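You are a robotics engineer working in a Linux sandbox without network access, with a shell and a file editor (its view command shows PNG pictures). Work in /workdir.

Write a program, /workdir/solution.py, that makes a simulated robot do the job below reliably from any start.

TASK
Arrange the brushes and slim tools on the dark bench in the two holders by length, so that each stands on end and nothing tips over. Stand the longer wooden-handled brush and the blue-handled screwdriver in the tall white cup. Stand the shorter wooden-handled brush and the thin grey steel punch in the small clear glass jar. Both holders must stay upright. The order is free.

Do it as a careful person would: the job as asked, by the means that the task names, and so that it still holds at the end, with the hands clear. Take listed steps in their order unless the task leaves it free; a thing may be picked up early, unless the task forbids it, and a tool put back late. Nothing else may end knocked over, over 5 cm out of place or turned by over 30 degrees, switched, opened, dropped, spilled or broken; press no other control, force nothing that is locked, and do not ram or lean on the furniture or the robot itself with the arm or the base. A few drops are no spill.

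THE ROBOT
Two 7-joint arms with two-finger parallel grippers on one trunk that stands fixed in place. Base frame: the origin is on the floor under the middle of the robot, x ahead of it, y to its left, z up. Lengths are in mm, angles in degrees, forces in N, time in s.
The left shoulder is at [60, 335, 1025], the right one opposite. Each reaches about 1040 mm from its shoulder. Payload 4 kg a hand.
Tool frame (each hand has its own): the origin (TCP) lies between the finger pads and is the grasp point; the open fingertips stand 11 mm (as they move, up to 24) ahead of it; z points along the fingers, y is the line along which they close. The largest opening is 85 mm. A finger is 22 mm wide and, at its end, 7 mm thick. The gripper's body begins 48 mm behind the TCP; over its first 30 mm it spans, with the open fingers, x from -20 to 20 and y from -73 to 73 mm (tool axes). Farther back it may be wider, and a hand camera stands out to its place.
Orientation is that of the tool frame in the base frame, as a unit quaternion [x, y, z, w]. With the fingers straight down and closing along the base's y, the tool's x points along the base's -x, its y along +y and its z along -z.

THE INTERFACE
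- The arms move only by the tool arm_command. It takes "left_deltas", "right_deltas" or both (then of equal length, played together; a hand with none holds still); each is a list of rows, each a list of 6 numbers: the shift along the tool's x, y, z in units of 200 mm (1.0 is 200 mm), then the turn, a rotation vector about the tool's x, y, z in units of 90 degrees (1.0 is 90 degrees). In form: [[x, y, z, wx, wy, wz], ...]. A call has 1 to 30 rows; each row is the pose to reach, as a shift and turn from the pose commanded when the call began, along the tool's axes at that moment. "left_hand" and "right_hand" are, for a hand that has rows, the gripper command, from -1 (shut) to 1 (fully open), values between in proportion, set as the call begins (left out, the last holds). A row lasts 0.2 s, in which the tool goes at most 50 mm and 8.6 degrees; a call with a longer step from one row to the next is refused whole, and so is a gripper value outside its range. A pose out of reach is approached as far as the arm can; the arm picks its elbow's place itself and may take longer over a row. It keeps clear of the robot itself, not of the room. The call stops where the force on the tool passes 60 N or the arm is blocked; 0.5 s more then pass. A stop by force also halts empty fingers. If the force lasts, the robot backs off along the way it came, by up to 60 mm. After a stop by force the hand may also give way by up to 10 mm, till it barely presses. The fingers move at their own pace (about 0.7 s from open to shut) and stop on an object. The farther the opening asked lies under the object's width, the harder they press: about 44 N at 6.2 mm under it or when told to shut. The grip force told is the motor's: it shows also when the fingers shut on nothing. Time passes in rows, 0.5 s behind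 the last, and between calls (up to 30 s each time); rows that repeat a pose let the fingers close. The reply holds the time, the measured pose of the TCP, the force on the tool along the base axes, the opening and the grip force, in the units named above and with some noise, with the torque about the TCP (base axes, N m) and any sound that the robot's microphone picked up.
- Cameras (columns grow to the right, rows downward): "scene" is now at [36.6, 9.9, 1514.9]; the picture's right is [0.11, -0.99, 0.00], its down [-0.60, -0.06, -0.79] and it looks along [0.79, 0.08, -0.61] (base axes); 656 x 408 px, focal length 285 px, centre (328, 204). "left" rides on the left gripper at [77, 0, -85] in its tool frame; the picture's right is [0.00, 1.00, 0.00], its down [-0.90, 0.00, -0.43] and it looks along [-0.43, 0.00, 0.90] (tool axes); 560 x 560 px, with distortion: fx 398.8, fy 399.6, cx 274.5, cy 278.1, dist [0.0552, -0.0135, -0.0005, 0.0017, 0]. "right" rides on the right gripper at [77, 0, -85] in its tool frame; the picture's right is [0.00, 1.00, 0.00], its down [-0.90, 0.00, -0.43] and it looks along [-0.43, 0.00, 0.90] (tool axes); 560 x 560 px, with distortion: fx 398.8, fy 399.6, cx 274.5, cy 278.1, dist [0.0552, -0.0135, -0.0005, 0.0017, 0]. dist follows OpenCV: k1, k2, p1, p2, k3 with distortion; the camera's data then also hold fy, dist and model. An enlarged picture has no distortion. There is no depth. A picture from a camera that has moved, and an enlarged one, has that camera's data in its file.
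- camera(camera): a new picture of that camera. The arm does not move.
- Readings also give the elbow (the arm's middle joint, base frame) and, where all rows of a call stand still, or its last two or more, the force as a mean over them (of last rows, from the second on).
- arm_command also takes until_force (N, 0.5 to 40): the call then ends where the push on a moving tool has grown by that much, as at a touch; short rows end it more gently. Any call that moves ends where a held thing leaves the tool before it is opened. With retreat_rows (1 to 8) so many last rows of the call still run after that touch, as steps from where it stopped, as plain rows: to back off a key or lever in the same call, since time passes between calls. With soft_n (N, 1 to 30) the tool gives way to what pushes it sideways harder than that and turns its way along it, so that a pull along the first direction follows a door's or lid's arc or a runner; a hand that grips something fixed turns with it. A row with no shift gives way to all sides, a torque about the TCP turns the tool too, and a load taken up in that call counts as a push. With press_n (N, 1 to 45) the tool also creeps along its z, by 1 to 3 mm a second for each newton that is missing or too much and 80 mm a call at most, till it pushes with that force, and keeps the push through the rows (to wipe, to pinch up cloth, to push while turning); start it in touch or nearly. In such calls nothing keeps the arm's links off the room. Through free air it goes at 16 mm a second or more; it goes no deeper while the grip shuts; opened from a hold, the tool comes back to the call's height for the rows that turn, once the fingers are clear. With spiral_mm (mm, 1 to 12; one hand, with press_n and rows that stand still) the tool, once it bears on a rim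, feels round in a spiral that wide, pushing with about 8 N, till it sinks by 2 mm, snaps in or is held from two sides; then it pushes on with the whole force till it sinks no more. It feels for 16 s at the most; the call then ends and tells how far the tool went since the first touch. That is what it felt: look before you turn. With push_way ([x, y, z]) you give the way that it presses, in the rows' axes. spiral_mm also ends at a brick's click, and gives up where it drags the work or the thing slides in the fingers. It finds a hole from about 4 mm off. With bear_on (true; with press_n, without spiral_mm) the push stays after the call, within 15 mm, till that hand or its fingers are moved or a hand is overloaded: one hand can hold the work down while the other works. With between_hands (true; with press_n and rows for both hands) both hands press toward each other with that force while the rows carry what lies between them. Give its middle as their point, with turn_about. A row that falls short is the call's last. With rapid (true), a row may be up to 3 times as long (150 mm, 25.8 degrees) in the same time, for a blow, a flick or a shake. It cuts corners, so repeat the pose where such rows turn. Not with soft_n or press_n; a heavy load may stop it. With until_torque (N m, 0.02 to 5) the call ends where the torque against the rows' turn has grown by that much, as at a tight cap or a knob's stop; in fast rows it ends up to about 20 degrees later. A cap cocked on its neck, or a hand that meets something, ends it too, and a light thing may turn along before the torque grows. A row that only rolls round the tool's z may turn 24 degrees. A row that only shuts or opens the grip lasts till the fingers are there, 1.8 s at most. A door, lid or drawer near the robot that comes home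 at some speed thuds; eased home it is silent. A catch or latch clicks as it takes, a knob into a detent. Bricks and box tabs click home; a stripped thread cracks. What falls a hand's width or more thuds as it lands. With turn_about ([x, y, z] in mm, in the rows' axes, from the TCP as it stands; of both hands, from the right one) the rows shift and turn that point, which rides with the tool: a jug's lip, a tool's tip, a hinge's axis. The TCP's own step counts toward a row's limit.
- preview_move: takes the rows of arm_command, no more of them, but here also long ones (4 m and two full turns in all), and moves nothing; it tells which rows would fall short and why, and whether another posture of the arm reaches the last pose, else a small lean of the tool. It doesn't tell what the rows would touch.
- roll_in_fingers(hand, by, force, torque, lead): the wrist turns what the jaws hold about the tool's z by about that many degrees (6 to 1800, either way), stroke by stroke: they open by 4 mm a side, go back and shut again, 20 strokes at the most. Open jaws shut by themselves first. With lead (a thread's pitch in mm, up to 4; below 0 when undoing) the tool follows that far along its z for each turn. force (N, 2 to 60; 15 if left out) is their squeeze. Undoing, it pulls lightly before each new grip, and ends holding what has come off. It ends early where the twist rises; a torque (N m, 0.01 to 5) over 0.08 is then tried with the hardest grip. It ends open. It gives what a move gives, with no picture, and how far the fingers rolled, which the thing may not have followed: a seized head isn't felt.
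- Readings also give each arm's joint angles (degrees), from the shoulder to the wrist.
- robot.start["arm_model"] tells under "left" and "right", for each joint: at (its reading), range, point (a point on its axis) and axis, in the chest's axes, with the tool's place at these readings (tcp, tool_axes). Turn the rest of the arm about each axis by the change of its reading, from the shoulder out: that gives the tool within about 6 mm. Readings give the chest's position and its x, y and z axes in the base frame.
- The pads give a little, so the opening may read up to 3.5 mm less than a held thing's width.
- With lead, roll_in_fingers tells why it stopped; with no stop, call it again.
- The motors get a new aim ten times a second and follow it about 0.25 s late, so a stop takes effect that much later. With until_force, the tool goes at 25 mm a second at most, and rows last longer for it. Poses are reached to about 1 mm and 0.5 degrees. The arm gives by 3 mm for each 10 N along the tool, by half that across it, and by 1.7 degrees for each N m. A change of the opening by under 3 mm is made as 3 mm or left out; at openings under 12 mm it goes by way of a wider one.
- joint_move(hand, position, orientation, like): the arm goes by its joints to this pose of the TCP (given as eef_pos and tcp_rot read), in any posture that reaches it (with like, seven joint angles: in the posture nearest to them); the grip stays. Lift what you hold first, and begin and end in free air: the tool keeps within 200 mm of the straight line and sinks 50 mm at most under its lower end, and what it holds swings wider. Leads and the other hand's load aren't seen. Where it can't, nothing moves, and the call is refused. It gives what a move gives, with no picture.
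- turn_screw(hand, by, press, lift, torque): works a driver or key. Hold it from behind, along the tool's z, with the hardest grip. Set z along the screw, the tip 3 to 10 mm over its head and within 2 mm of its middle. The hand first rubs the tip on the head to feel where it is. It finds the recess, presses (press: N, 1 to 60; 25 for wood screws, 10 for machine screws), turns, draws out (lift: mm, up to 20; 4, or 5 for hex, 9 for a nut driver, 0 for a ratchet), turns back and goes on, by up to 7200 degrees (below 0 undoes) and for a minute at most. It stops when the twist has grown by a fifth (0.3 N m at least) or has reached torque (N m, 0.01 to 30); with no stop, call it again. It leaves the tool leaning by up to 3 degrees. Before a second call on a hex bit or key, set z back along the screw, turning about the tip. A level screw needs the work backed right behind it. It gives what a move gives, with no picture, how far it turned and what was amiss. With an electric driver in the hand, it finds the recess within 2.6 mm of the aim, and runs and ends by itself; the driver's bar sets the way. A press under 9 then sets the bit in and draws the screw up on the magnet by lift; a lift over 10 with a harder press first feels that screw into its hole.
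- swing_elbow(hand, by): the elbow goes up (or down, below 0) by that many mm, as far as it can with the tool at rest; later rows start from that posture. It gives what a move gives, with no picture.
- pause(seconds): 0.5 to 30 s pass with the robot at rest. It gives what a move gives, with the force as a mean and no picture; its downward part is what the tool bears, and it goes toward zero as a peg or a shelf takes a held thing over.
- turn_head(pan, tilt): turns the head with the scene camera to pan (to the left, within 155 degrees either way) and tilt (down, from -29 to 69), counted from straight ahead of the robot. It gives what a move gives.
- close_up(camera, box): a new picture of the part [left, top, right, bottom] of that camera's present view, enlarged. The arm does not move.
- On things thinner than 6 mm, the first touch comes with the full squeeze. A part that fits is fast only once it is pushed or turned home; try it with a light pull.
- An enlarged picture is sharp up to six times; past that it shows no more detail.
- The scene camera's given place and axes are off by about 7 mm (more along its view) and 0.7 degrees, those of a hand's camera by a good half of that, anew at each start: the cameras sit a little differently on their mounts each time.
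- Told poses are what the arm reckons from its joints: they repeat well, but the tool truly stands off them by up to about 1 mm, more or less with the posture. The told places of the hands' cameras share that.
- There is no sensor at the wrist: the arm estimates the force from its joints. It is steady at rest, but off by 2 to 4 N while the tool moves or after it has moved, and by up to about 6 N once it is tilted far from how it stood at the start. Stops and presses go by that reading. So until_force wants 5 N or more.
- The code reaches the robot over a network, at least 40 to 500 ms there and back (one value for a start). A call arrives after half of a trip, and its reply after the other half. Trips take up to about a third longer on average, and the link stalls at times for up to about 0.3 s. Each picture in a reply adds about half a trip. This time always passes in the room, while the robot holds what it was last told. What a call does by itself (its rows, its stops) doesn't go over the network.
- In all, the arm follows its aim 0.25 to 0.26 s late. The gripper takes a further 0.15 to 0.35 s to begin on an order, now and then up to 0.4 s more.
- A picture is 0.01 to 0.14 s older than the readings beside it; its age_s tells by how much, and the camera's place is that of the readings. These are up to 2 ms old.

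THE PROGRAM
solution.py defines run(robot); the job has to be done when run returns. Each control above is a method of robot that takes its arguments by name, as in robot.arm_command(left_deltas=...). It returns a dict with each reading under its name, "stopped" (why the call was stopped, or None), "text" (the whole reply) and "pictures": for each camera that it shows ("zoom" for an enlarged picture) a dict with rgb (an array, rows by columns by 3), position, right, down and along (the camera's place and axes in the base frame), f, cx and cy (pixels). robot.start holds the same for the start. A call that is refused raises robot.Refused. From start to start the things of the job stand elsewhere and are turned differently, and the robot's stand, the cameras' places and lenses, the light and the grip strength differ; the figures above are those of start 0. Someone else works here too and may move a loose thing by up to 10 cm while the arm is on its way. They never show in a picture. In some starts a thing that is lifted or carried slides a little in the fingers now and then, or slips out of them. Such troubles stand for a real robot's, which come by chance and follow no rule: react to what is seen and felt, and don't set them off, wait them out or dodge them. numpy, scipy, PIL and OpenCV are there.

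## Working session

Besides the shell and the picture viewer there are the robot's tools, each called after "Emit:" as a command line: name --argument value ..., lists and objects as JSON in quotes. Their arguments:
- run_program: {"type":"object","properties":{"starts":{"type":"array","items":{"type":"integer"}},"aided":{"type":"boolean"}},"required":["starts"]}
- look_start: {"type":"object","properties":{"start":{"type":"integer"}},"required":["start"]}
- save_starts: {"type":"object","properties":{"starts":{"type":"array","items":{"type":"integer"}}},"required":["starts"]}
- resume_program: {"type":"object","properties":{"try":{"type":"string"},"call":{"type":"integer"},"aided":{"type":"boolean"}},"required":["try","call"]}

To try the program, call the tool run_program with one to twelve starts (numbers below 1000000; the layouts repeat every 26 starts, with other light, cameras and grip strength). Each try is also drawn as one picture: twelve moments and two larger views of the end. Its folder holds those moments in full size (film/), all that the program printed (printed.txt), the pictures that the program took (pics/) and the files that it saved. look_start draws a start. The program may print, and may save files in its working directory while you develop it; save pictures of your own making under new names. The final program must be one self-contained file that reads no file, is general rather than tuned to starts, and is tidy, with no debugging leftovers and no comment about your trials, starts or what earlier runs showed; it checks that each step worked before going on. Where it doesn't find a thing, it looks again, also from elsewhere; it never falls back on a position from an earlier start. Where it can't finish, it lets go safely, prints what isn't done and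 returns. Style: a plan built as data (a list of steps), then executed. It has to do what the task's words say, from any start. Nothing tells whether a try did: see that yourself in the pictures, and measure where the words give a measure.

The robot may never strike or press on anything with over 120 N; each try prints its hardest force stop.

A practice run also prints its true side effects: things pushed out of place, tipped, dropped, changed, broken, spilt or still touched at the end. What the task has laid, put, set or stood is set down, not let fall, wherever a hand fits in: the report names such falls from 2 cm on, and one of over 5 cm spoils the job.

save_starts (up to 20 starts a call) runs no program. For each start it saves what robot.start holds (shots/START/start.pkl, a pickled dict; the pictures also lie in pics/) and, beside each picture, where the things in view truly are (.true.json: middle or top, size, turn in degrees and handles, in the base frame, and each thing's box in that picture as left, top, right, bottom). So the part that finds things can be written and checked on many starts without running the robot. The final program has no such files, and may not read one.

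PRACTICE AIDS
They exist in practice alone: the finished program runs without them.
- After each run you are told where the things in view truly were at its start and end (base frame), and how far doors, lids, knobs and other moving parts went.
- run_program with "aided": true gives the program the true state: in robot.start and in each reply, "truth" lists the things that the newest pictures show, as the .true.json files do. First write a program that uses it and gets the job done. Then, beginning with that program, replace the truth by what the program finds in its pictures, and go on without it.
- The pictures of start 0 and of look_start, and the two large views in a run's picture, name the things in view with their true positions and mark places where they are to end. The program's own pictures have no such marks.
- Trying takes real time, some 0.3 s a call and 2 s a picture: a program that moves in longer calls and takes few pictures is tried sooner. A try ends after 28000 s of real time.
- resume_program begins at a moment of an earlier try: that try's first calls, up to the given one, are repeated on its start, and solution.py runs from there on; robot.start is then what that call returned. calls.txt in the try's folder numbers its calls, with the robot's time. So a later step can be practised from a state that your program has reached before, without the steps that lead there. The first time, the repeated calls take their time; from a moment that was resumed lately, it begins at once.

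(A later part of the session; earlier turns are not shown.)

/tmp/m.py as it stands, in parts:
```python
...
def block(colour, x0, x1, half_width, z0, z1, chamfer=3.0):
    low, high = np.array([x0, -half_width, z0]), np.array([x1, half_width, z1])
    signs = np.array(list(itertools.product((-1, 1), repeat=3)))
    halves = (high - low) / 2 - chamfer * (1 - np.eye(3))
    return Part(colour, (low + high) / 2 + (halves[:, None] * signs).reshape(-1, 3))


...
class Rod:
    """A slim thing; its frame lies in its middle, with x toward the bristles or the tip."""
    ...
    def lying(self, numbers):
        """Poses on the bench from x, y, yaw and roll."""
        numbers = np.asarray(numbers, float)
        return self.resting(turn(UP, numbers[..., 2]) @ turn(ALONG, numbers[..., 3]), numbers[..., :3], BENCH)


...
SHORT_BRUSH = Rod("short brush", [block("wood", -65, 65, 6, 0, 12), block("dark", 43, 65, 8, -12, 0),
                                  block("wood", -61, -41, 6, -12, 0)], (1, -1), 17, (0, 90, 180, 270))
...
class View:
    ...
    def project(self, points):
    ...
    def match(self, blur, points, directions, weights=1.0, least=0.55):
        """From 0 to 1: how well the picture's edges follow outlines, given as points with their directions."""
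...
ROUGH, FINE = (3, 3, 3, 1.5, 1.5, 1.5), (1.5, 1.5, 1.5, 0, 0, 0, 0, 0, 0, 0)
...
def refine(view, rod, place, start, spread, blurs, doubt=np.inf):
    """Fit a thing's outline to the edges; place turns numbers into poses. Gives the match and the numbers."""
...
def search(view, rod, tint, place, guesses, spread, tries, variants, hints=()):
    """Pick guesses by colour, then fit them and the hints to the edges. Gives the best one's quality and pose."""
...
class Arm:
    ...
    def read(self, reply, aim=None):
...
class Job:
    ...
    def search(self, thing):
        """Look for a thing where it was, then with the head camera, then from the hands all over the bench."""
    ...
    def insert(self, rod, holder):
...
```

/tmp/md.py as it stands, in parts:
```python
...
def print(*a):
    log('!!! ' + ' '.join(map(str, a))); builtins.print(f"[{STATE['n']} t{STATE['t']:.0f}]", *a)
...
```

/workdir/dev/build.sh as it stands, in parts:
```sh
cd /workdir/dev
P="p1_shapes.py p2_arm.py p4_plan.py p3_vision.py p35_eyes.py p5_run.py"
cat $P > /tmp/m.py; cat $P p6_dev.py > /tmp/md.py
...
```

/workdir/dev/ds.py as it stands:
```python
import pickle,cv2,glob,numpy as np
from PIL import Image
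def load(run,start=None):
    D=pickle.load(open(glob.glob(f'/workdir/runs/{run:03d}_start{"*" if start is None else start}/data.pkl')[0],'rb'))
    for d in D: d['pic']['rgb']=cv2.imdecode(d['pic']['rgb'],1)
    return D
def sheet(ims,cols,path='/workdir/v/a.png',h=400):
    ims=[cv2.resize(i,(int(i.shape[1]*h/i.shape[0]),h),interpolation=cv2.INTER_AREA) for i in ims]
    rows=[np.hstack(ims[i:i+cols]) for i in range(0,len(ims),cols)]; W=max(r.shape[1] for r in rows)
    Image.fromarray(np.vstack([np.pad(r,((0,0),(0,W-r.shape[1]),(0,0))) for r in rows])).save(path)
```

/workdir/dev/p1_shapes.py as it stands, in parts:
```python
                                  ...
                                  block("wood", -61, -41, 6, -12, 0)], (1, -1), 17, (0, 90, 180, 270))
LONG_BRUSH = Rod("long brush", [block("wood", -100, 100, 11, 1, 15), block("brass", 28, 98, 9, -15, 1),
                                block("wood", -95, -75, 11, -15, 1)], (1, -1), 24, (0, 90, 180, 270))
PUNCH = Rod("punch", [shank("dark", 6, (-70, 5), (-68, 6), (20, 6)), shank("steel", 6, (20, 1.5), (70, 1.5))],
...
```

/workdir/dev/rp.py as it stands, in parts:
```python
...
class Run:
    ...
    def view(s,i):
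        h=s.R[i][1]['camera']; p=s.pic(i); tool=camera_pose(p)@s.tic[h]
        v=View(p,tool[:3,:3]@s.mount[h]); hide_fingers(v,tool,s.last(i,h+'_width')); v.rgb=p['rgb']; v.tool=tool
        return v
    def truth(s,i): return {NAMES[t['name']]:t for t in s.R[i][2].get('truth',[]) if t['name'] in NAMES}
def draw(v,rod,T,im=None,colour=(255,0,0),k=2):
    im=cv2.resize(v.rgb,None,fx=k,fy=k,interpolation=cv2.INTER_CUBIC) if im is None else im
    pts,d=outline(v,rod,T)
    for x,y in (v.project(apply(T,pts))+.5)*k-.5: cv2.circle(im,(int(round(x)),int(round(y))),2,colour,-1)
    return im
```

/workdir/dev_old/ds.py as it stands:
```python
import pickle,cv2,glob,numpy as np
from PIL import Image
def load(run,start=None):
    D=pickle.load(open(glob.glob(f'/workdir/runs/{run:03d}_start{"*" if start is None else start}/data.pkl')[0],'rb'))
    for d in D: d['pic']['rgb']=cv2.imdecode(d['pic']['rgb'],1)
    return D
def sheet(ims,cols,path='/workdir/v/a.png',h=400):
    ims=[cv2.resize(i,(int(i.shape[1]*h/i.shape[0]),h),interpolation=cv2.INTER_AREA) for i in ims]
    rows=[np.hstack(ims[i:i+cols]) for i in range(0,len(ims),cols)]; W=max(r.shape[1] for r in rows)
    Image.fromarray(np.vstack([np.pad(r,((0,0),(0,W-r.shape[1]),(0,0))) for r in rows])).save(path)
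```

View /workdir/v/a.png

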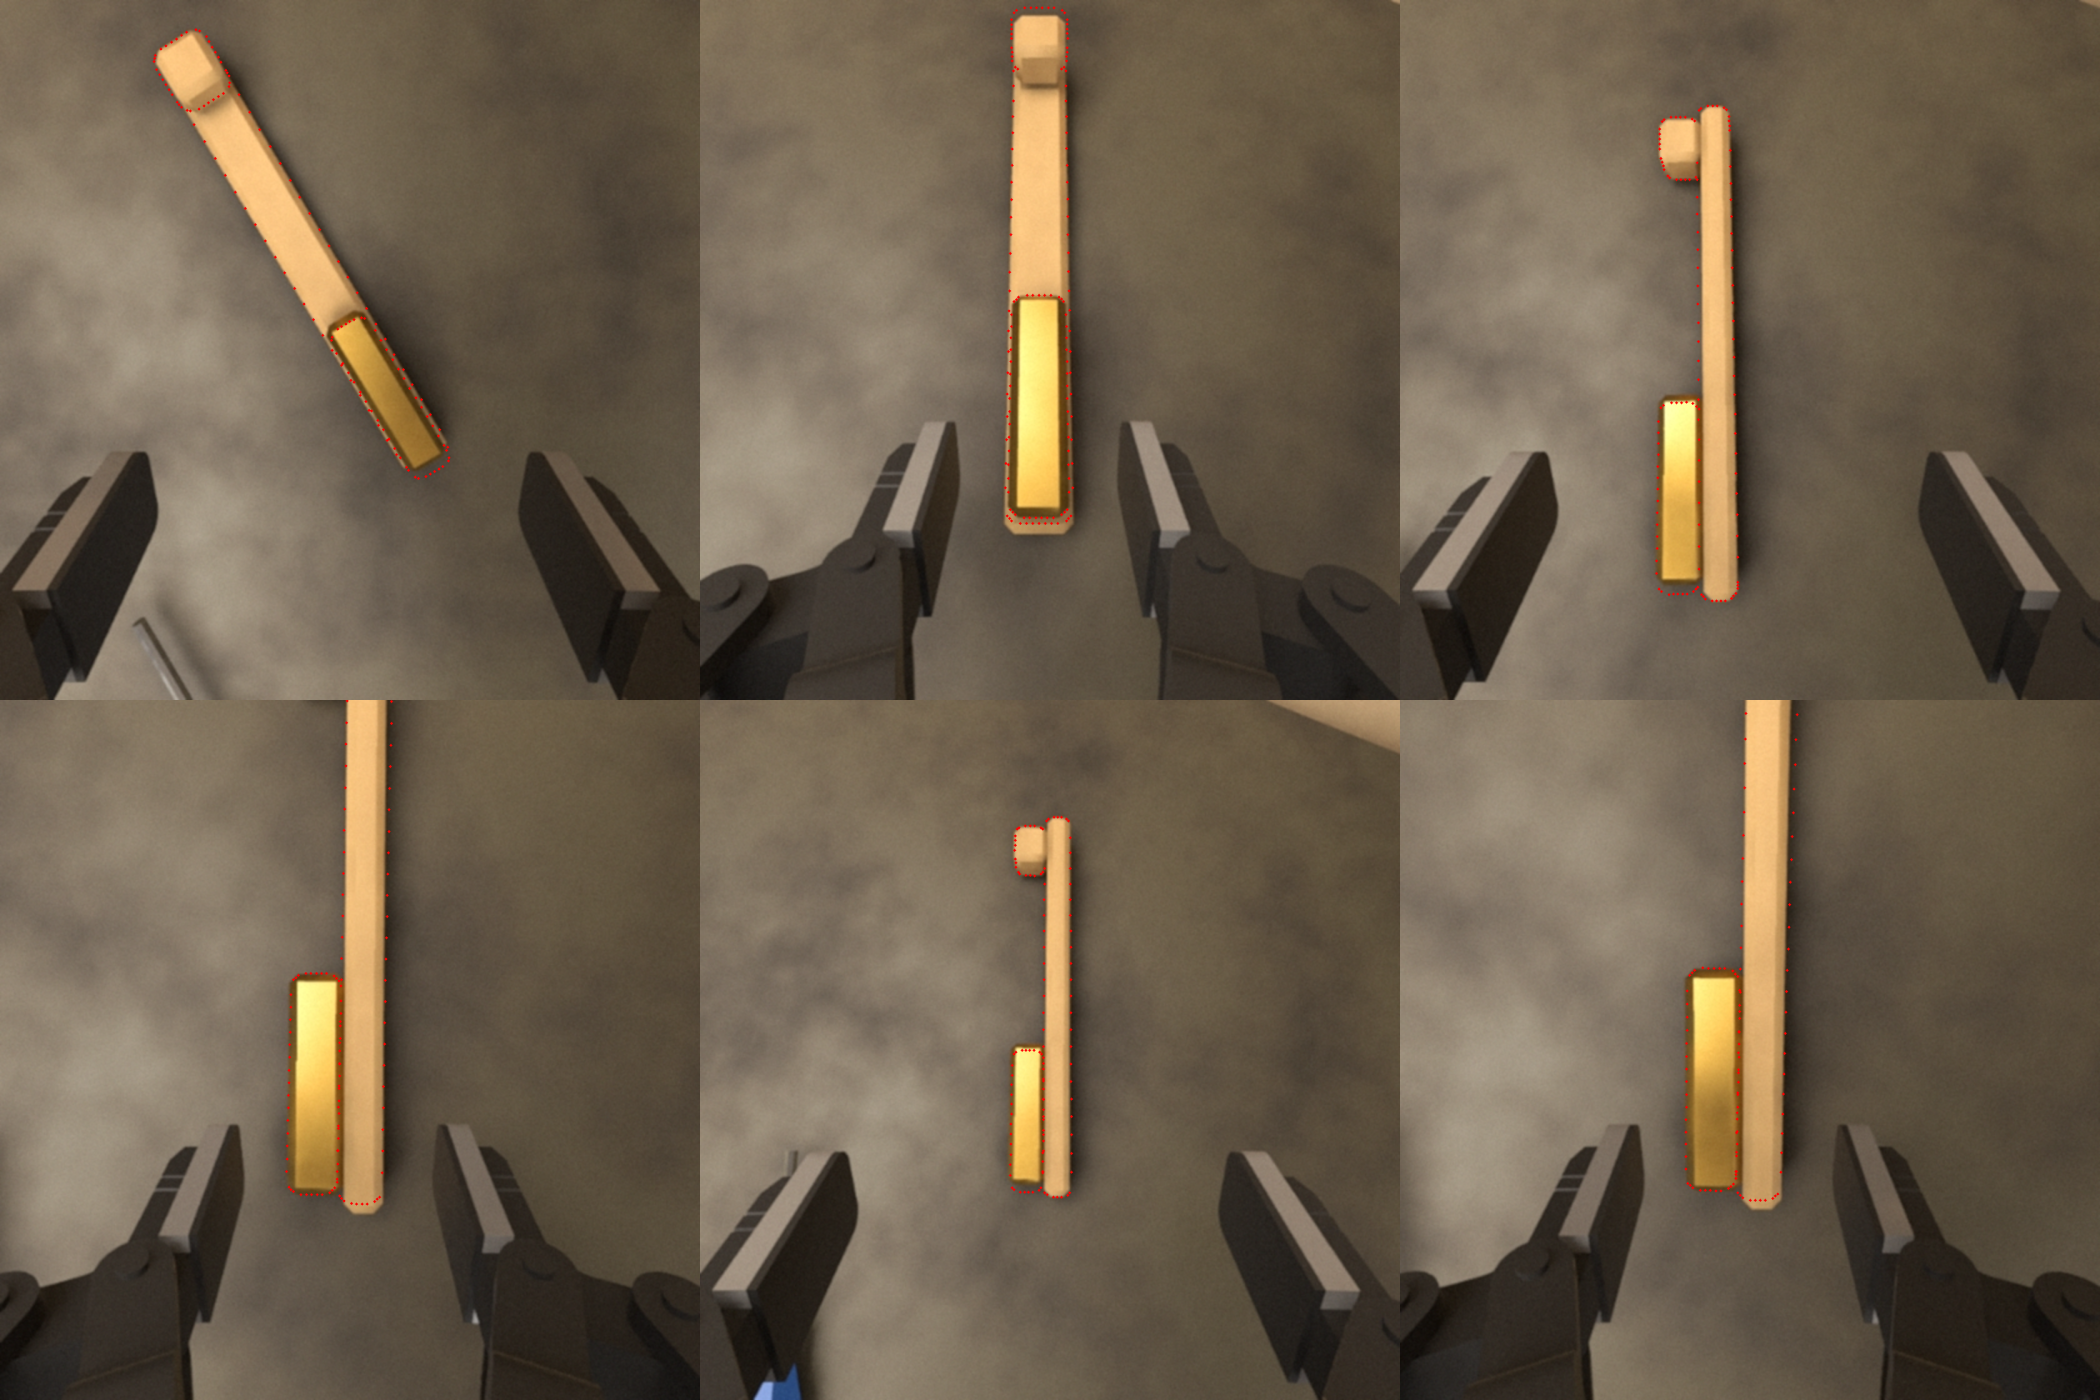

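```bash
cd /workdir/dev; cat > /tmp/t2.py <<'EOF'
import sys; sys.path.insert(0,'/workdir/dev')
from rp import *
from ds import sheet
r=Run('017_start34')
cases=[(67,[870.5,-336.5,-150,180]),(72,[870.5,-336.5,-150,180]),(76,[870.5,-336.5,-150,180]),(84,[840,-331,-154,270]),(89,[840,-331,-154,270]),(99,[840,-331,-154,270]),(111,[840,-331,-154,270]),(52,[867,-414,-145,0]),(57,[867,-414,-145,0])]
V=[(r.view(i),np.array(n,float)) for i,n in cases]
names='hz hw b0 b1 bw f0 f1 fw ch chb chf'.split()
p=dict(hz=1,hw=11,b0=28,b1=98,bw=9,f0=-95,f1=-75,fw=11,ch=3,chb=3,chf=3)
def mk(p): return Rod('long brush',[block('wood',-100,100,p['hw'],p['hz'],15,p['ch']),block('brass',p['b0'],p['b1'],p['bw'],-15,p['hz'],p['chb']),block('wood',p['f0'],p['f1'],p['fw'],-15,p['hz'],p['chf'])],(1,-1),24,(0,90,180,270))
def sc(p):
    rod=mk(p); return [refine(v,rod,rod.lying,n,np.array([1.5,1.5,.6,1e-3]),FINE)[0] for v,n in V]
best=np.mean(sc(p)); print(np.round(sc(p),2))
for rnd in range(3):
    for k in names:
        for d in (-3,-2,-1,1,2,3) if k[0] in 'bf' and k[1] in '01' else (-2,-1,1,2):
            q=dict(p); q[k]+=d
            if q[k]<=0 and k.startswith('ch'): continue
            s=np.mean(sc(q))
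            if s>best+.002: best,p=s,q
    print(p,np.round(sc(p),2),flush=True)
rod=mk(p); ims=[]
for v,n in V: ims.append(draw(v,rod,rod.lying(refine(v,rod,rod.lying,n,np.array([1.5,1.5,.6,1e-3]),FINE)[1])))
sheet(ims,3,h=650)
EOF
OMP_NUM_THREADS=1 python /tmp/t2.py
```

```text
[0.55 0.57 0.57 0.57 0.5  0.57 0.52 0.84 0.85]
{'hz': 2, 'hw': 11, 'b0': 25, 'b1': 95, 'bw': 9, 'f0': -94, 'f1': -75, 'fw': 10, 'ch': 3, 'chb': 3, 'chf': 2} [0.65 0.71 0.71 0.78 0.78 0.8  0.76 0.85 0.85]
{'hz': 2, 'hw': 11, 'b0': 25, 'b1': 95, 'bw': 9, 'f0': -94, 'f1': -75, 'fw': 10, 'ch': 3, 'chb': 3, 'chf': 2} [0.65 0.71 0.71 0.78 0.78 0.8  0.76 0.85 0.85]
{'hz': 2, 'hw': 11, 'b0': 25, 'b1': 95, 'bw': 9, 'f0': -94, 'f1': -75, 'fw': 10, 'ch': 3, 'chb': 3, 'chf': 2} [0.65 0.71 0.71 0.78 0.78 0.8  0.76 0.85 0.85]
```

View /workdir/v/a.png

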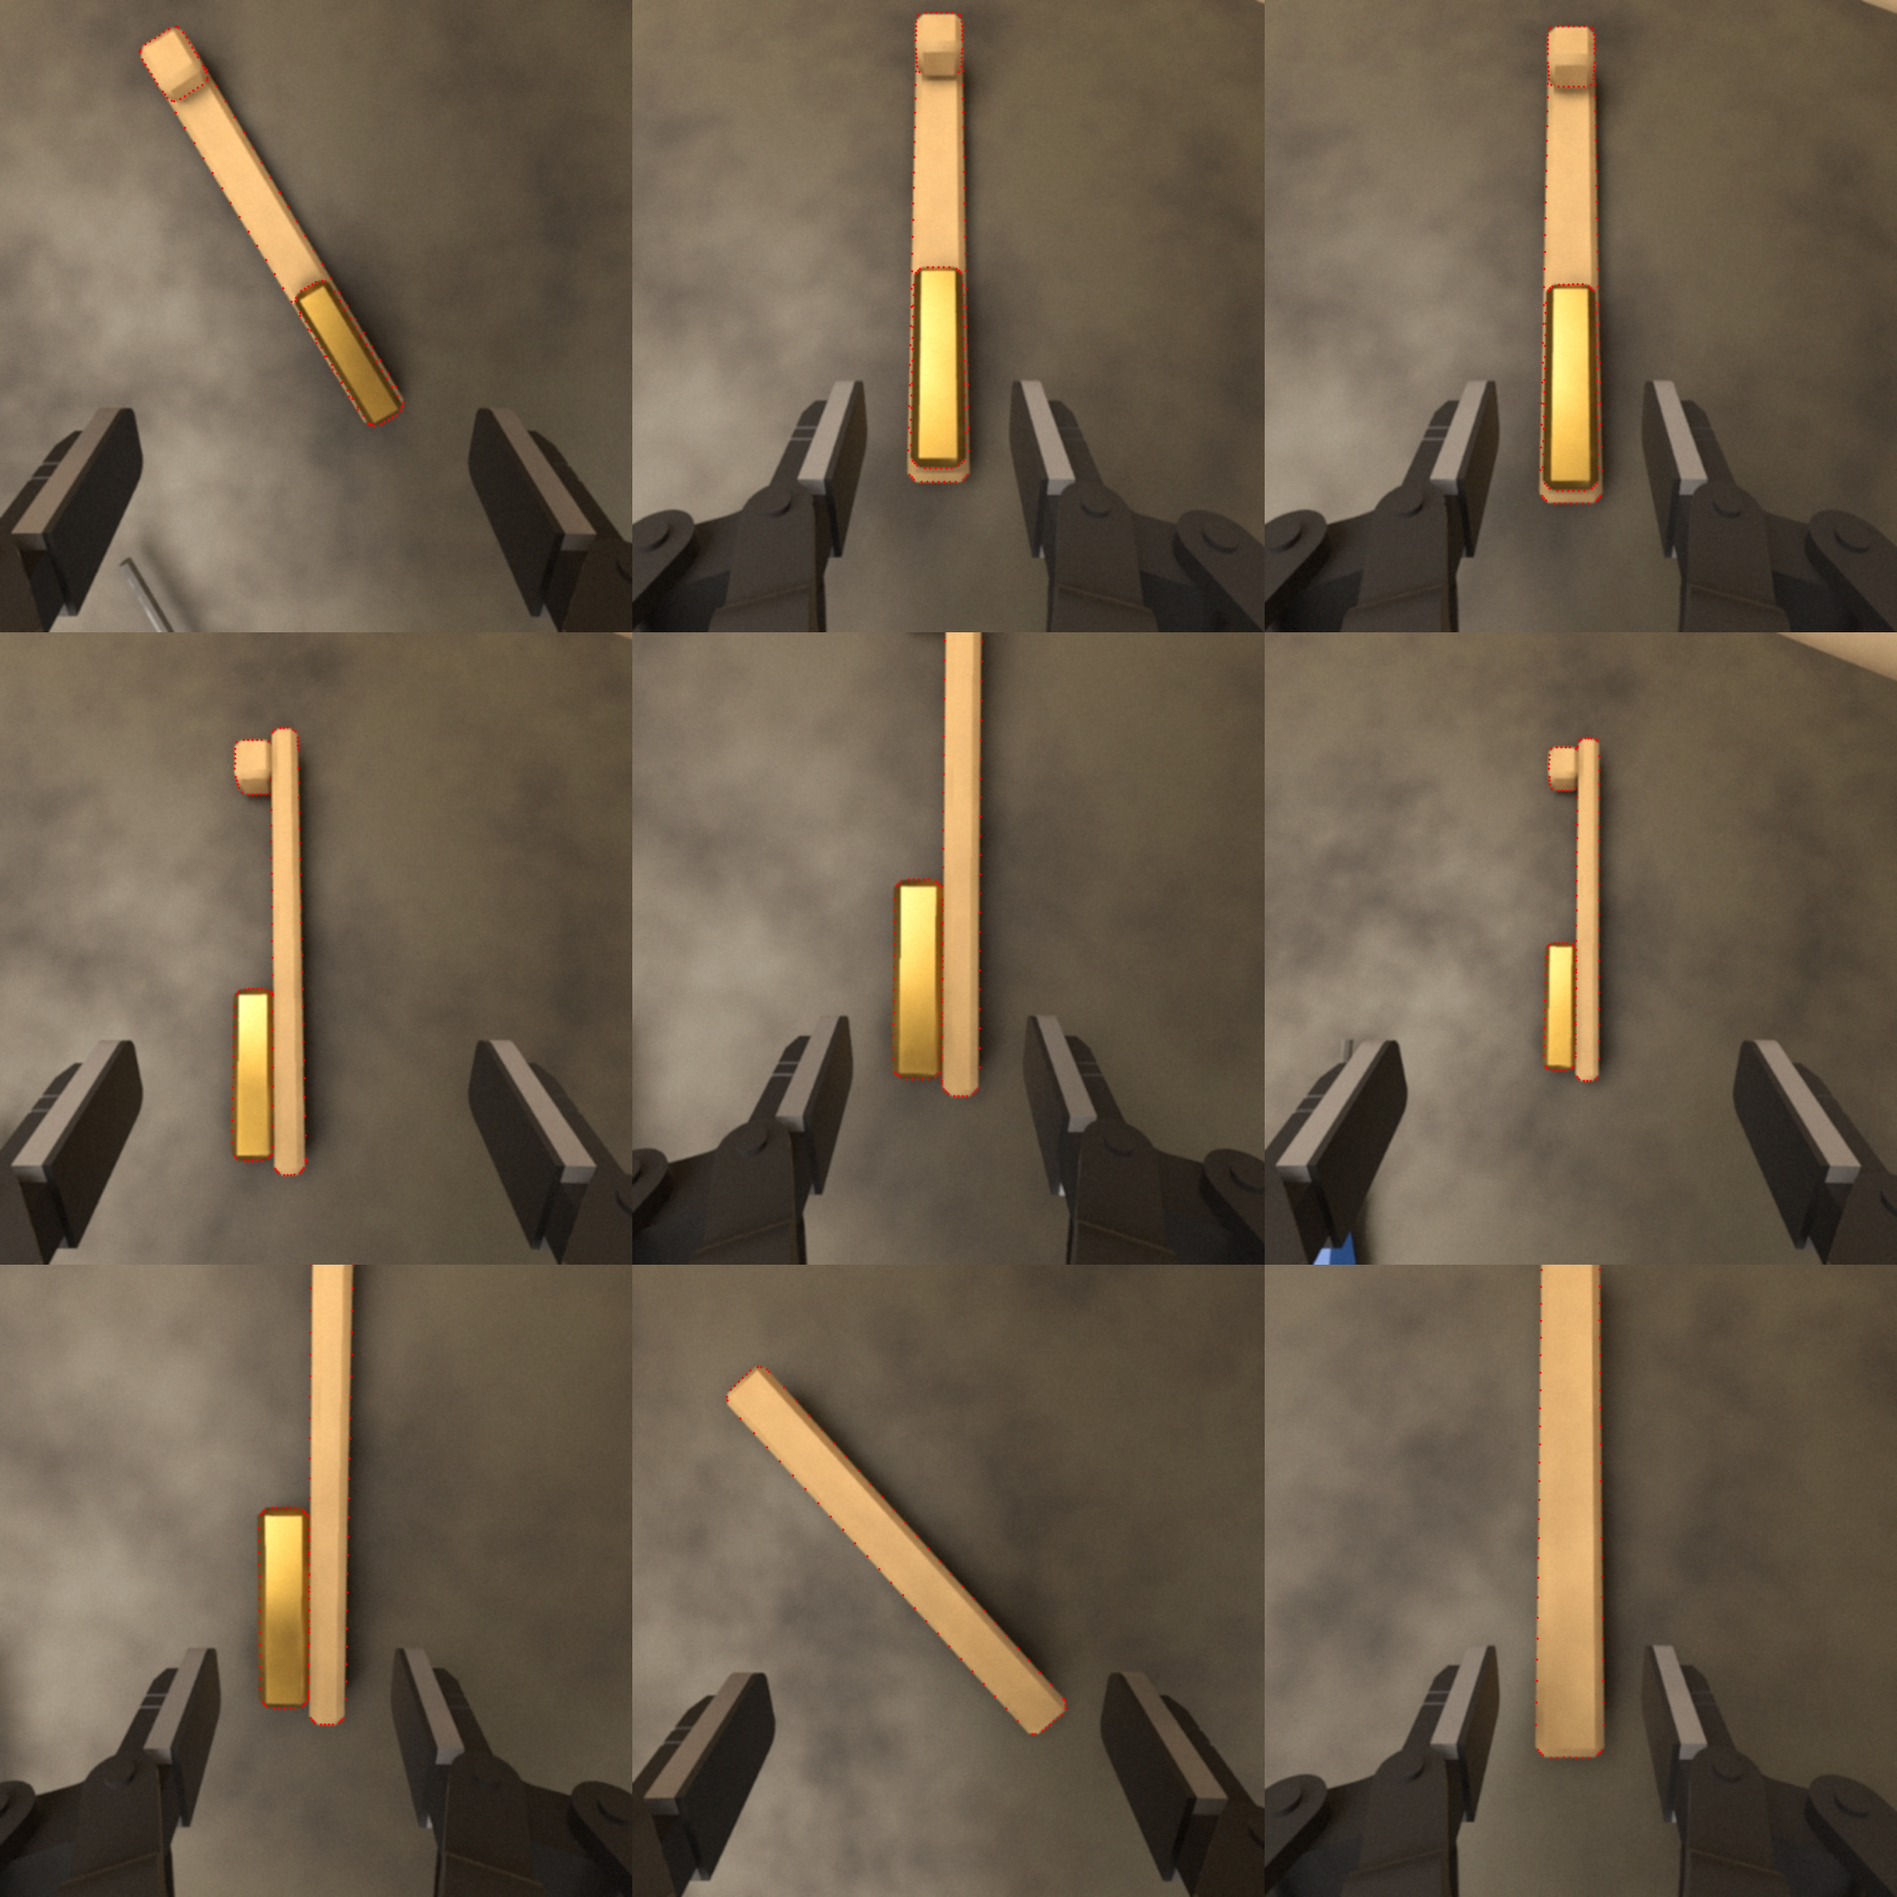

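```bash
cd /workdir/dev; cat > /tmp/t3.py <<'EOF'
import sys; sys.path.insert(0,'/workdir/dev')
from rp import *
from ds import sheet
r=Run('017_start34')
cases=[(i,[748,-25,-149,None]) for i in (42,49,93,140)]+[(28,[677,112,-130,0]),(31,[677,112,-130,0])]
V=[]
for i,n in cases:
    v=r.view(i)
    if n[3] is None: n[3]=max((90,270),key=lambda a: refine(v,SHORT_BRUSH,SHORT_BRUSH.lying,np.array(n[:3]+[a],float),np.array([1.5,1.5,.6,1e-3]),FINE)[0])
    V.append((v,np.array(n,float))); print(i,n,r.truth(i).get('short brush'))
p=dict(hz=0,hw=6,b0=43,b1=65,bw=8,bz=0,f0=-61,f1=-41,fw=6,ch=3,chb=3,chf=3)
def mk(p): return Rod('short brush',[block('wood',-65,65,p['hw'],p['hz'],12,p['ch']),block('dark',p['b0'],p['b1'],p['bw'],-12,p['bz'],p['chb']),block('wood',p['f0'],p['f1'],p['fw'],-12,p['hz'],p['chf'])],(1,-1),24,(0,90,180,270))
def sc(p):
    rod=mk(p); return [refine(v,rod,rod.lying,n,np.array([1.5,1.5,.6,1e-3]),FINE)[0] for v,n in V]
best=np.mean(sc(p)); print(np.round(sc(p),2))
for rnd in range(3):
    for k in p:
        for d in (-3,-2,-1,1,2,3) if k[0] in 'bf' and k[1] in '01' else (-2,-1,1,2):
            q=dict(p); q[k]+=d
            if q[k]<=0 and k.startswith('ch'): continue
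            s=np.mean(sc(q))
            if s>best+.003: best,p=s,q
    print(p,np.round(sc(p),2),flush=True)
rod=mk(p); ims=[]
for v,n in V:
    T=rod.lying(refine(v,rod,rod.lying,n,np.array([1.5,1.5,.6,1e-3]),FINE)[1]); im=draw(v,rod,T,k=4); c=(v.project(T[None,:3,3])[0]*4).astype(int)
    im=np.pad(im,((600,600),(600,600),(0,0))); ims.append(im[c[1]+100:c[1]+1100,c[0]+100:c[0]+1100])
sheet(ims,3,h=650)
EOF
OMP_NUM_THREADS=1 python /tmp/t3.py
```

```text
42 [748, -25, -149, 90] {'name': 'paste brush', 'centre': [748.0, -25.0, 867.0], 'size': [130.0, 16.0, 24.0], 'yaw': -149.0, 'tilt': 90, 'foot_top_z': [858.0, 876.0]}
49 [748, -25, -149, 90] {'name': 'paste brush', 'centre': [748.0, -25.0, 867.0], 'size': [130.0, 16.0, 24.0], 'yaw': -149.0, 'tilt': 90, 'foot_top_z': [858.0, 876.0]}
93 [748, -25, -149, 90] {'name': 'paste brush', 'centre': [748.0, -25.0, 867.0], 'size': [130.0, 16.0, 24.0], 'yaw': -149.0, 'tilt': 90, 'foot_top_z': [858.0, 876.0]}
140 [748, -25, -149, 90] {'name': 'paste brush', 'centre': [748.0, -25.0, 867.0], 'size': [130.0, 16.0, 24.0], 'yaw': -149.0, 'tilt': 90, 'foot_top_z': [858.0, 876.0]}
28 [677, 112, -130, 0] {'name': 'paste brush', 'centre': [677.0, 112.0, 872.0], 'size': [130.0, 16.0, 24.0], 'yaw': -130.0, 'tilt': 0, 'foot_top_z': [860.0, 884.0]}
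31 [677, 112, -130, 0] {'name': 'paste brush', 'centre': [677.0, 112.0, 872.0], 'size': [130.0, 16.0, 24.0], 'yaw': -130.0, 'tilt': 0, 'foot_top_z': [860.0, 884.0]}
[0.75 0.66 0.66 0.51 0.7  0.73]
{'hz': 0, 'hw': 6, 'b0': 43, 'b1': 65, 'bw': 6, 'bz': -2, 'f0': -61, 'f1': -41, 'fw': 6, 'ch': 3, 'chb': 2, 'chf': 3} [0.68 0.71 0.71 0.49 0.86 0.83]
{'hz': 0, 'hw': 6, 'b0': 43, 'b1': 65, 'bw': 6, 'bz': -2, 'f0': -61, 'f1': -41, 'fw': 6, 'ch': 3, 'chb': 2, 'chf': 3} [0.68 0.71 0.71 0.49 0.86 0.83]
{'hz': 0, 'hw': 6, 'b0': 43, 'b1': 65, 'bw': 6, 'bz': -2, 'f0': -61, 'f1': -41, 'fw': 6, 'ch': 3, 'chb': 2, 'chf': 3} [0.68 0.71 0.71 0.49 0.86 0.83]
```

View /workdir/v/a.png

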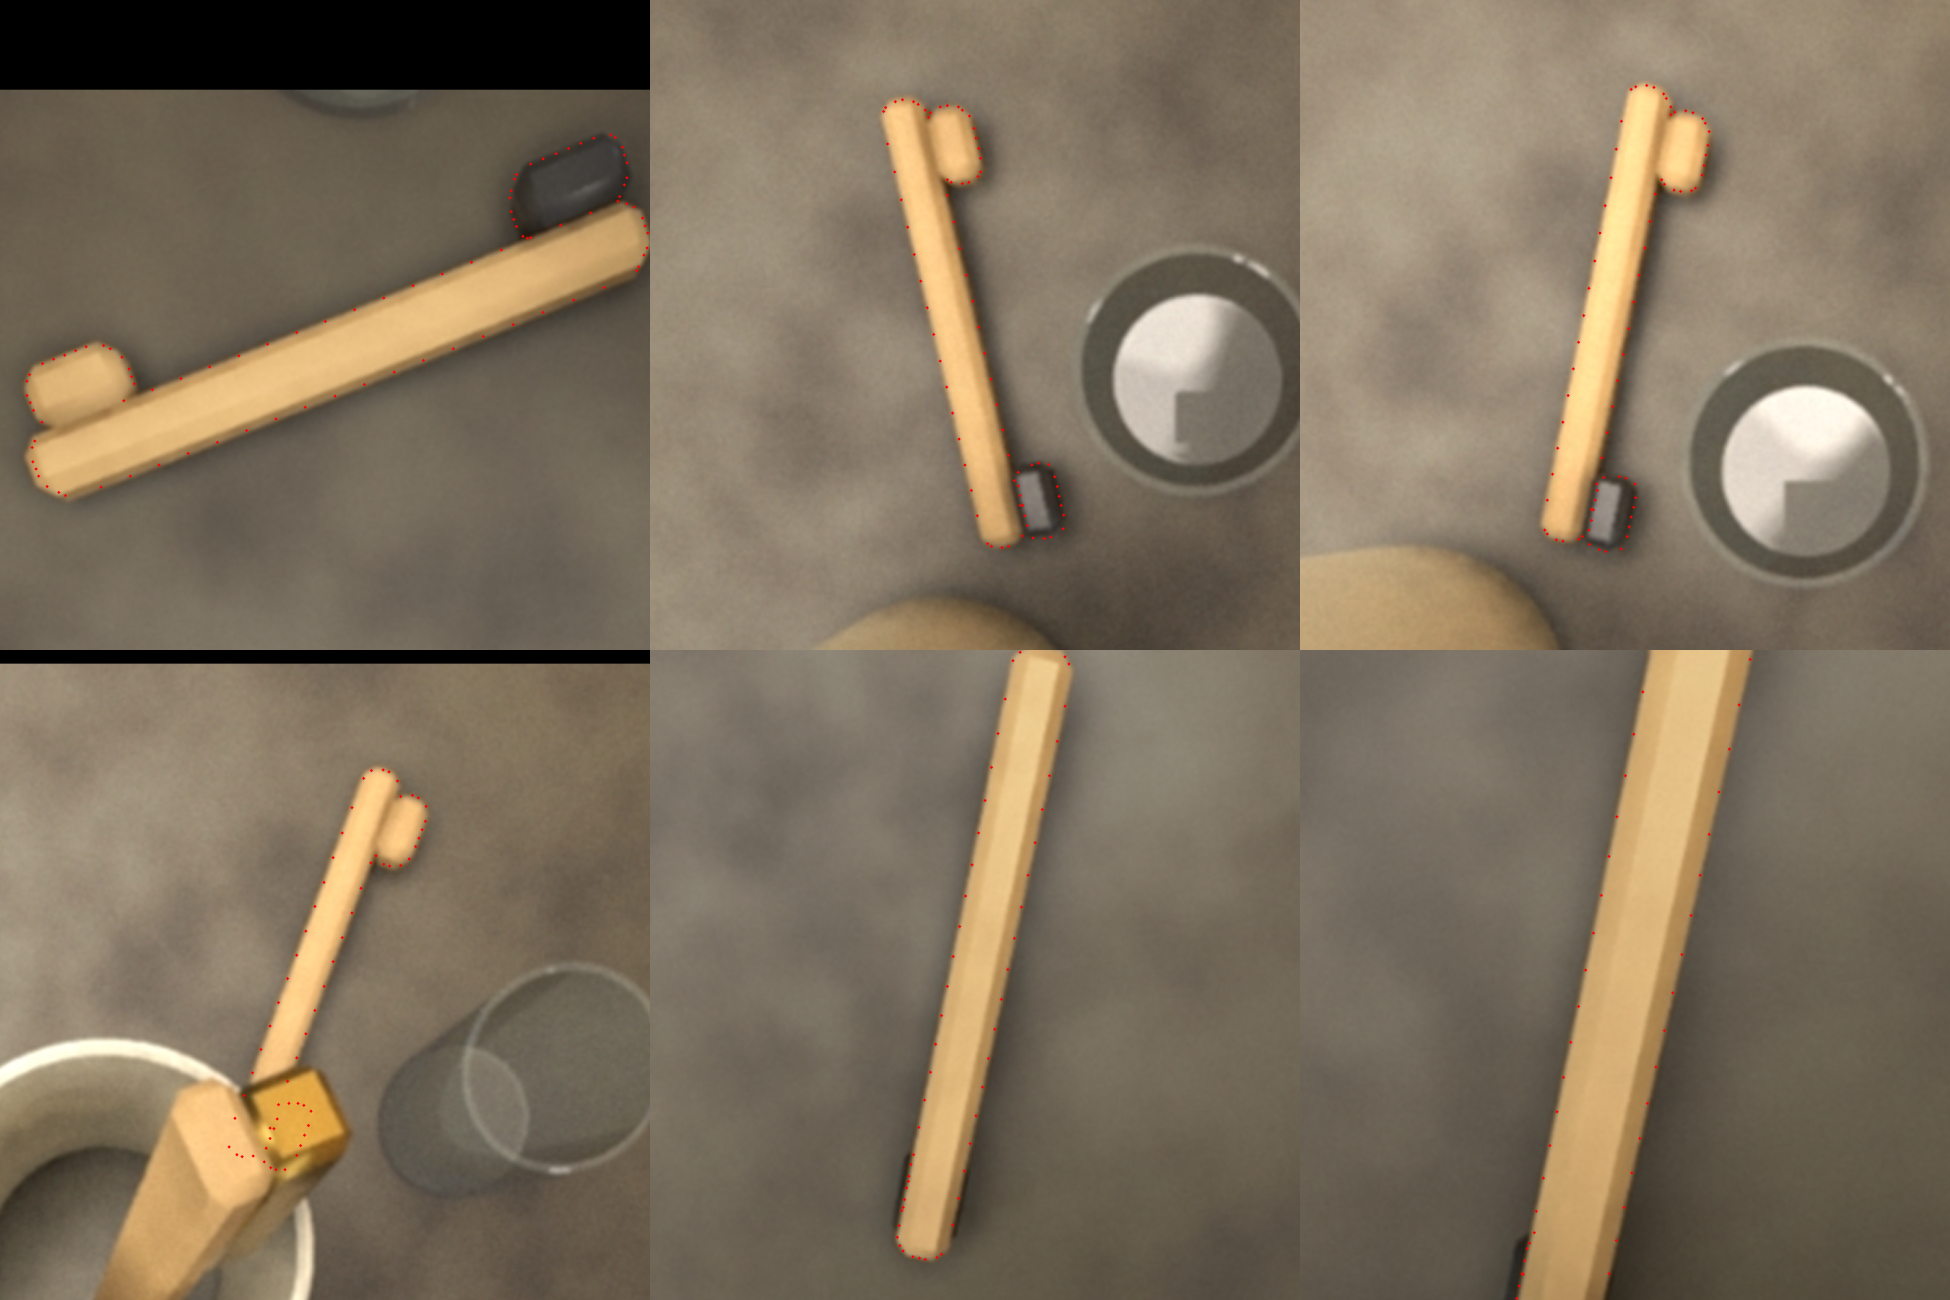

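```bash
cd /workdir/dev; python - <<'EOF'
s=open('p1_shapes.py').read()
s=s.replace('''[block("wood", -100, 100, 11, 1, 15), block("brass", 28, 98, 9, -15, 1),
                                block("wood", -95, -75, 11, -15, 1)]''','''[block("wood", -100, 100, 11, 2, 15), block("brass", 25, 95, 9, -15, 2),
                                block("wood", -94, -75, 10, -15, 2)]''')
open('p1_shapes.py','w').write(s)
EOF
cd ..; for d in runs/011* runs/012* runs/016* runs/017*; do echo "== $d $(tail -1 $d/printed.txt)"; grep '^\[' $d/printed.txt | grep -v Done | cut -c1-150 | head -8; done
```

```text
== runs/011_start1 cpu 58 calls 200 sim 514.6
[33 t71] fetch 'short brush' 'jar': the short brush does not lie as the grip was planned
== runs/012_start0 cpu 65 calls 182 sim 478.0
== runs/012_start2 cpu 92 calls 271 sim 629.2
[44 t102] insert 'short brush' 'jar': the short brush slipped out of the fingers
[128 t288] insert 'punch' 'jar': the jar seems to have moved
== runs/012_start3 cpu 66 calls 193 sim 474.1
[107 t259] fetch 'long brush' 'cup': the long brush does not lie as the grip was planned
== runs/012_start4 cpu 83 calls 205 sim 493.4
== runs/012_start5 cpu 62 calls 173 sim 461.2
== runs/012_start6 cpu 35 calls 131 sim 242.4
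[88 t200] insert 'punch' 'jar': joint_move was refused: it found no way there; nothing moved
[89 t200] insert 'punch' 'jar': joint_move was refused: it found no way there; nothing moved
[90 t200] insert 'punch' 'jar': joint_move was refused: it found no way there; nothing moved
[91 t200] lay 'punch': joint_move was refused: it found no way there; nothing moved
[92 t200] lay 'punch': joint_move was refused: it found no way there; nothing moved
[93 t200] lay 'punch': joint_move was refused: it found no way there; nothing moved
[94 t200] lay 'punch': joint_move was refused: it found no way there; nothing moved
[95 t200] lay 'punch': joint_move was refused: it found no way there; nothing moved
== runs/016_start10 cpu 63 calls 201 sim 480.6
== runs/016_start11 cpu 71 calls 211 sim 531.9
== runs/016_start12 cpu 83 calls 218 sim 534.8
[77 t179] fetch 'punch' 'jar': the fingers missed the punch
[106 t248] insert 'punch' 'jar': the jar seems to have moved
== runs/016_start6 cpu 58 calls 185 sim 474.1
== runs/016_start7 cpu 67 calls 166 sim 415.6
== runs/016_start8 cpu 78 calls 212 sim 495.8
== runs/016_start9 cpu 61 calls 181 sim 428.5
== runs/017_start26 cpu 190 calls 298 sim 735.6
[122 t289] insert 'long brush' 'cup': the cup is not where it was
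[213 t519] locate 'cup': the cup is not to be found
[290 t713] locate 'cup': the cup is not to be found
[298 t736] Not done: the long brush was not seen to stand in the cup; the screwdriver was not seen to stand in the cup
== runs/017_start27 cpu 70 calls 190 sim 482.9
== runs/017_start28 cpu 79 calls 225 sim 550.3
== runs/017_start29 cpu 80 calls 211 sim 494.4
[39 t90] insert 'short brush' 'jar': the short brush slipped out of the fingers
== runs/017_start30 cpu 92 calls 220 sim 504.4
[36 t85] fetch 'short brush' 'jar': the short brush slipped out of the fingers
== runs/017_start31 cpu 81 calls 205 sim 494.5
[34 t79] insert 'short brush' 'jar': the short brush slipped out of the fingers
== runs/017_start32 cpu 70 calls 201 sim 531.7
[35 t81] fetch 'short brush' 'jar': the short brush does not lie as the grip was planned
== runs/017_start33 cpu 86 calls 191 sim 514.7
[28 t74] fetch 'short brush' 'jar': the short brush does not lie as the grip was planned
[39 t99] fetch 'short brush' 'jar': the short brush slipped out of the fingers
== runs/017_start34 cpu 160 calls 250 sim 674.6
[38 t96] insert 'short brush' 'jar': the short brush slipped out of the fingers
[42 t105] fetch 'short brush' 'jar': no grip on the short brush serves to stand it in the jar
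[49 t127] fetch 'short brush' 'jar': no grip on the short brush serves to stand it in the jar
[64 t169] insert 'long brush' 'cup': the long brush slipped out of the fingers
[81 t207] fetch 'long brush' 'cup': the long brush slipped out of the fingers
[89 t224] fetch 'long brush' 'cup': the long brush is not where it was
[90 t231] fetch 'short brush' 'jar': no grip on the short brush serves to stand it in the jar
[93 t238] fetch 'short brush' 'jar': no grip on the short brush serves to stand it in the jar
== runs/017_start35 cpu 67 calls 198 sim 527.6
== runs/017_start36 cpu 61 calls 191 sim 523.9
== runs/017_start37 cpu 77 calls 204 sim 489.3
```

```bash
cd /workdir; python - <<'EOF'
import glob,re,numpy as np
for f in sorted(glob.glob('runs/01[1267]_*/trace.txt')):
    out=[];k=0
    for l in open(f):
        if l.startswith('== take'): k=0
        m=re.search(r'held (.*?) q([\d.]+).*foot moved \[(.*?)\]',l)
        if m:
            k+=1; d=np.linalg.norm(eval(m.group(3)))
            if d>5: out.append(f"{m.group(1)[:5]}#{k}:{d:.0f}(q{m.group(2)})")
    print(f[5:-10],' '.join(out))
EOF
grep -h "insertion (" runs/01[267]_*/trace.txt | python -c "
import sys,re,numpy as np
v=[float(re.findall(r'float64\(([\d.]+)\)',l)[1]) for l in sys.stdin]; print(np.percentile(v,[0,2,5,10,25,50]))"
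```

```text
011_start1 
012_start0 long #3:10(q0.70)
012_start2 short#3:8(q0.62)
012_start3 
012_start4 short#1:8(q0.70) punch#3:6(q0.73) long #2:6(q0.64) screw#1:10(q0.71)
012_start5 
012_start6 
016_start10 
016_start11 long #3:12(q0.64) screw#2:10(q0.76)
016_start12 
016_start6 
016_start7 screw#2:6(q0.77)
016_start8 
016_start9 
017_start26 short#2:9(q0.76)
017_start27 
017_start28 
017_start29 short#3:9(q0.61) punch#2:9(q0.69) long #1:9(q0.77) long #3:9(q0.76) screw#2:16(q0.75)
017_start30 short#2:5(q0.72) punch#2:9(q0.64) long #2:6(q0.78) screw#2:7(q0.72)
017_start31 short#2:6(q0.75) long #3:11(q0.61) screw#2:10(q0.73)
017_start32 
017_start33 
017_start34 long #1:25(q0.55) long #3:14(q0.49)
017_start35 
017_start36 
017_start37 
[ 4.1   4.7   4.7   5.5   6.55 12.  ]
```

```bash
cd /workdir; python - <<'EOF'
import glob,re,numpy as np
for name in ('cup','jar'):
    good=[];bad=[];unk=[]
    for f in sorted(glob.glob('runs/01[1267]_*/trace.txt')):
        hand=False;call=None
        for l in open(f):
            if ' --- ' in l: hand="'scene'" not in l; call=l.split()[0]
            m=re.match(r'\s+%s q([\d.]+) \[.*?\]( ERR\[(.*?)\])?'%name,l)
            if m and hand and not ('start26' in f and int(call)>120):
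                q=float(m.group(1))
                if not m.group(2): unk.append((q,f[5:-10],call))
                elif np.linalg.norm(eval(m.group(3)))<12: good.append(q)
                else: bad.append((q,f[5:-10],call,round(np.linalg.norm(eval(m.group(3))))))
    print(name,'good',len(good),np.histogram(good,np.arange(.15,.7,.05))[0]); print(' bad',sorted(bad)[::-1][:10]); print(' not in truth',sorted(unk)[::-1][:10])
EOF
```

```text
cup good 224 [13  8 23  5  4  7  1  8 15 34]
 bad [(0.23, '017_start33', '155', 84), (0.2, '017_start37', '100', 15), (0.18, '017_start37', '163', 125), (0.18, '012_start0', '35', 155), (0.17, '017_start26', '73', 254), (0.17, '016_start11', '167', 119), (0.15, '017_start30', '21', 167), (0.15, '012_start0', '74', 159)]
 not in truth []
jar good 265 [19 13 28 29 43 45 39 17 20 11]
 bad [(0.21, '012_start5', '146', 177), (0.2, '017_start33', '48', 151), (0.2, '017_start31', '178', 182), (0.2, '016_start7', '25', 154), (0.18, '017_start33', '25', 151), (0.18, '017_start29', '47', 141), (0.18, '012_start2', '106', 146), (0.17, '012_start4', '92', 143), (0.17, '012_start4', '27', 179), (0.16, '017_start29', '168', 168)]
 not in truth []
```

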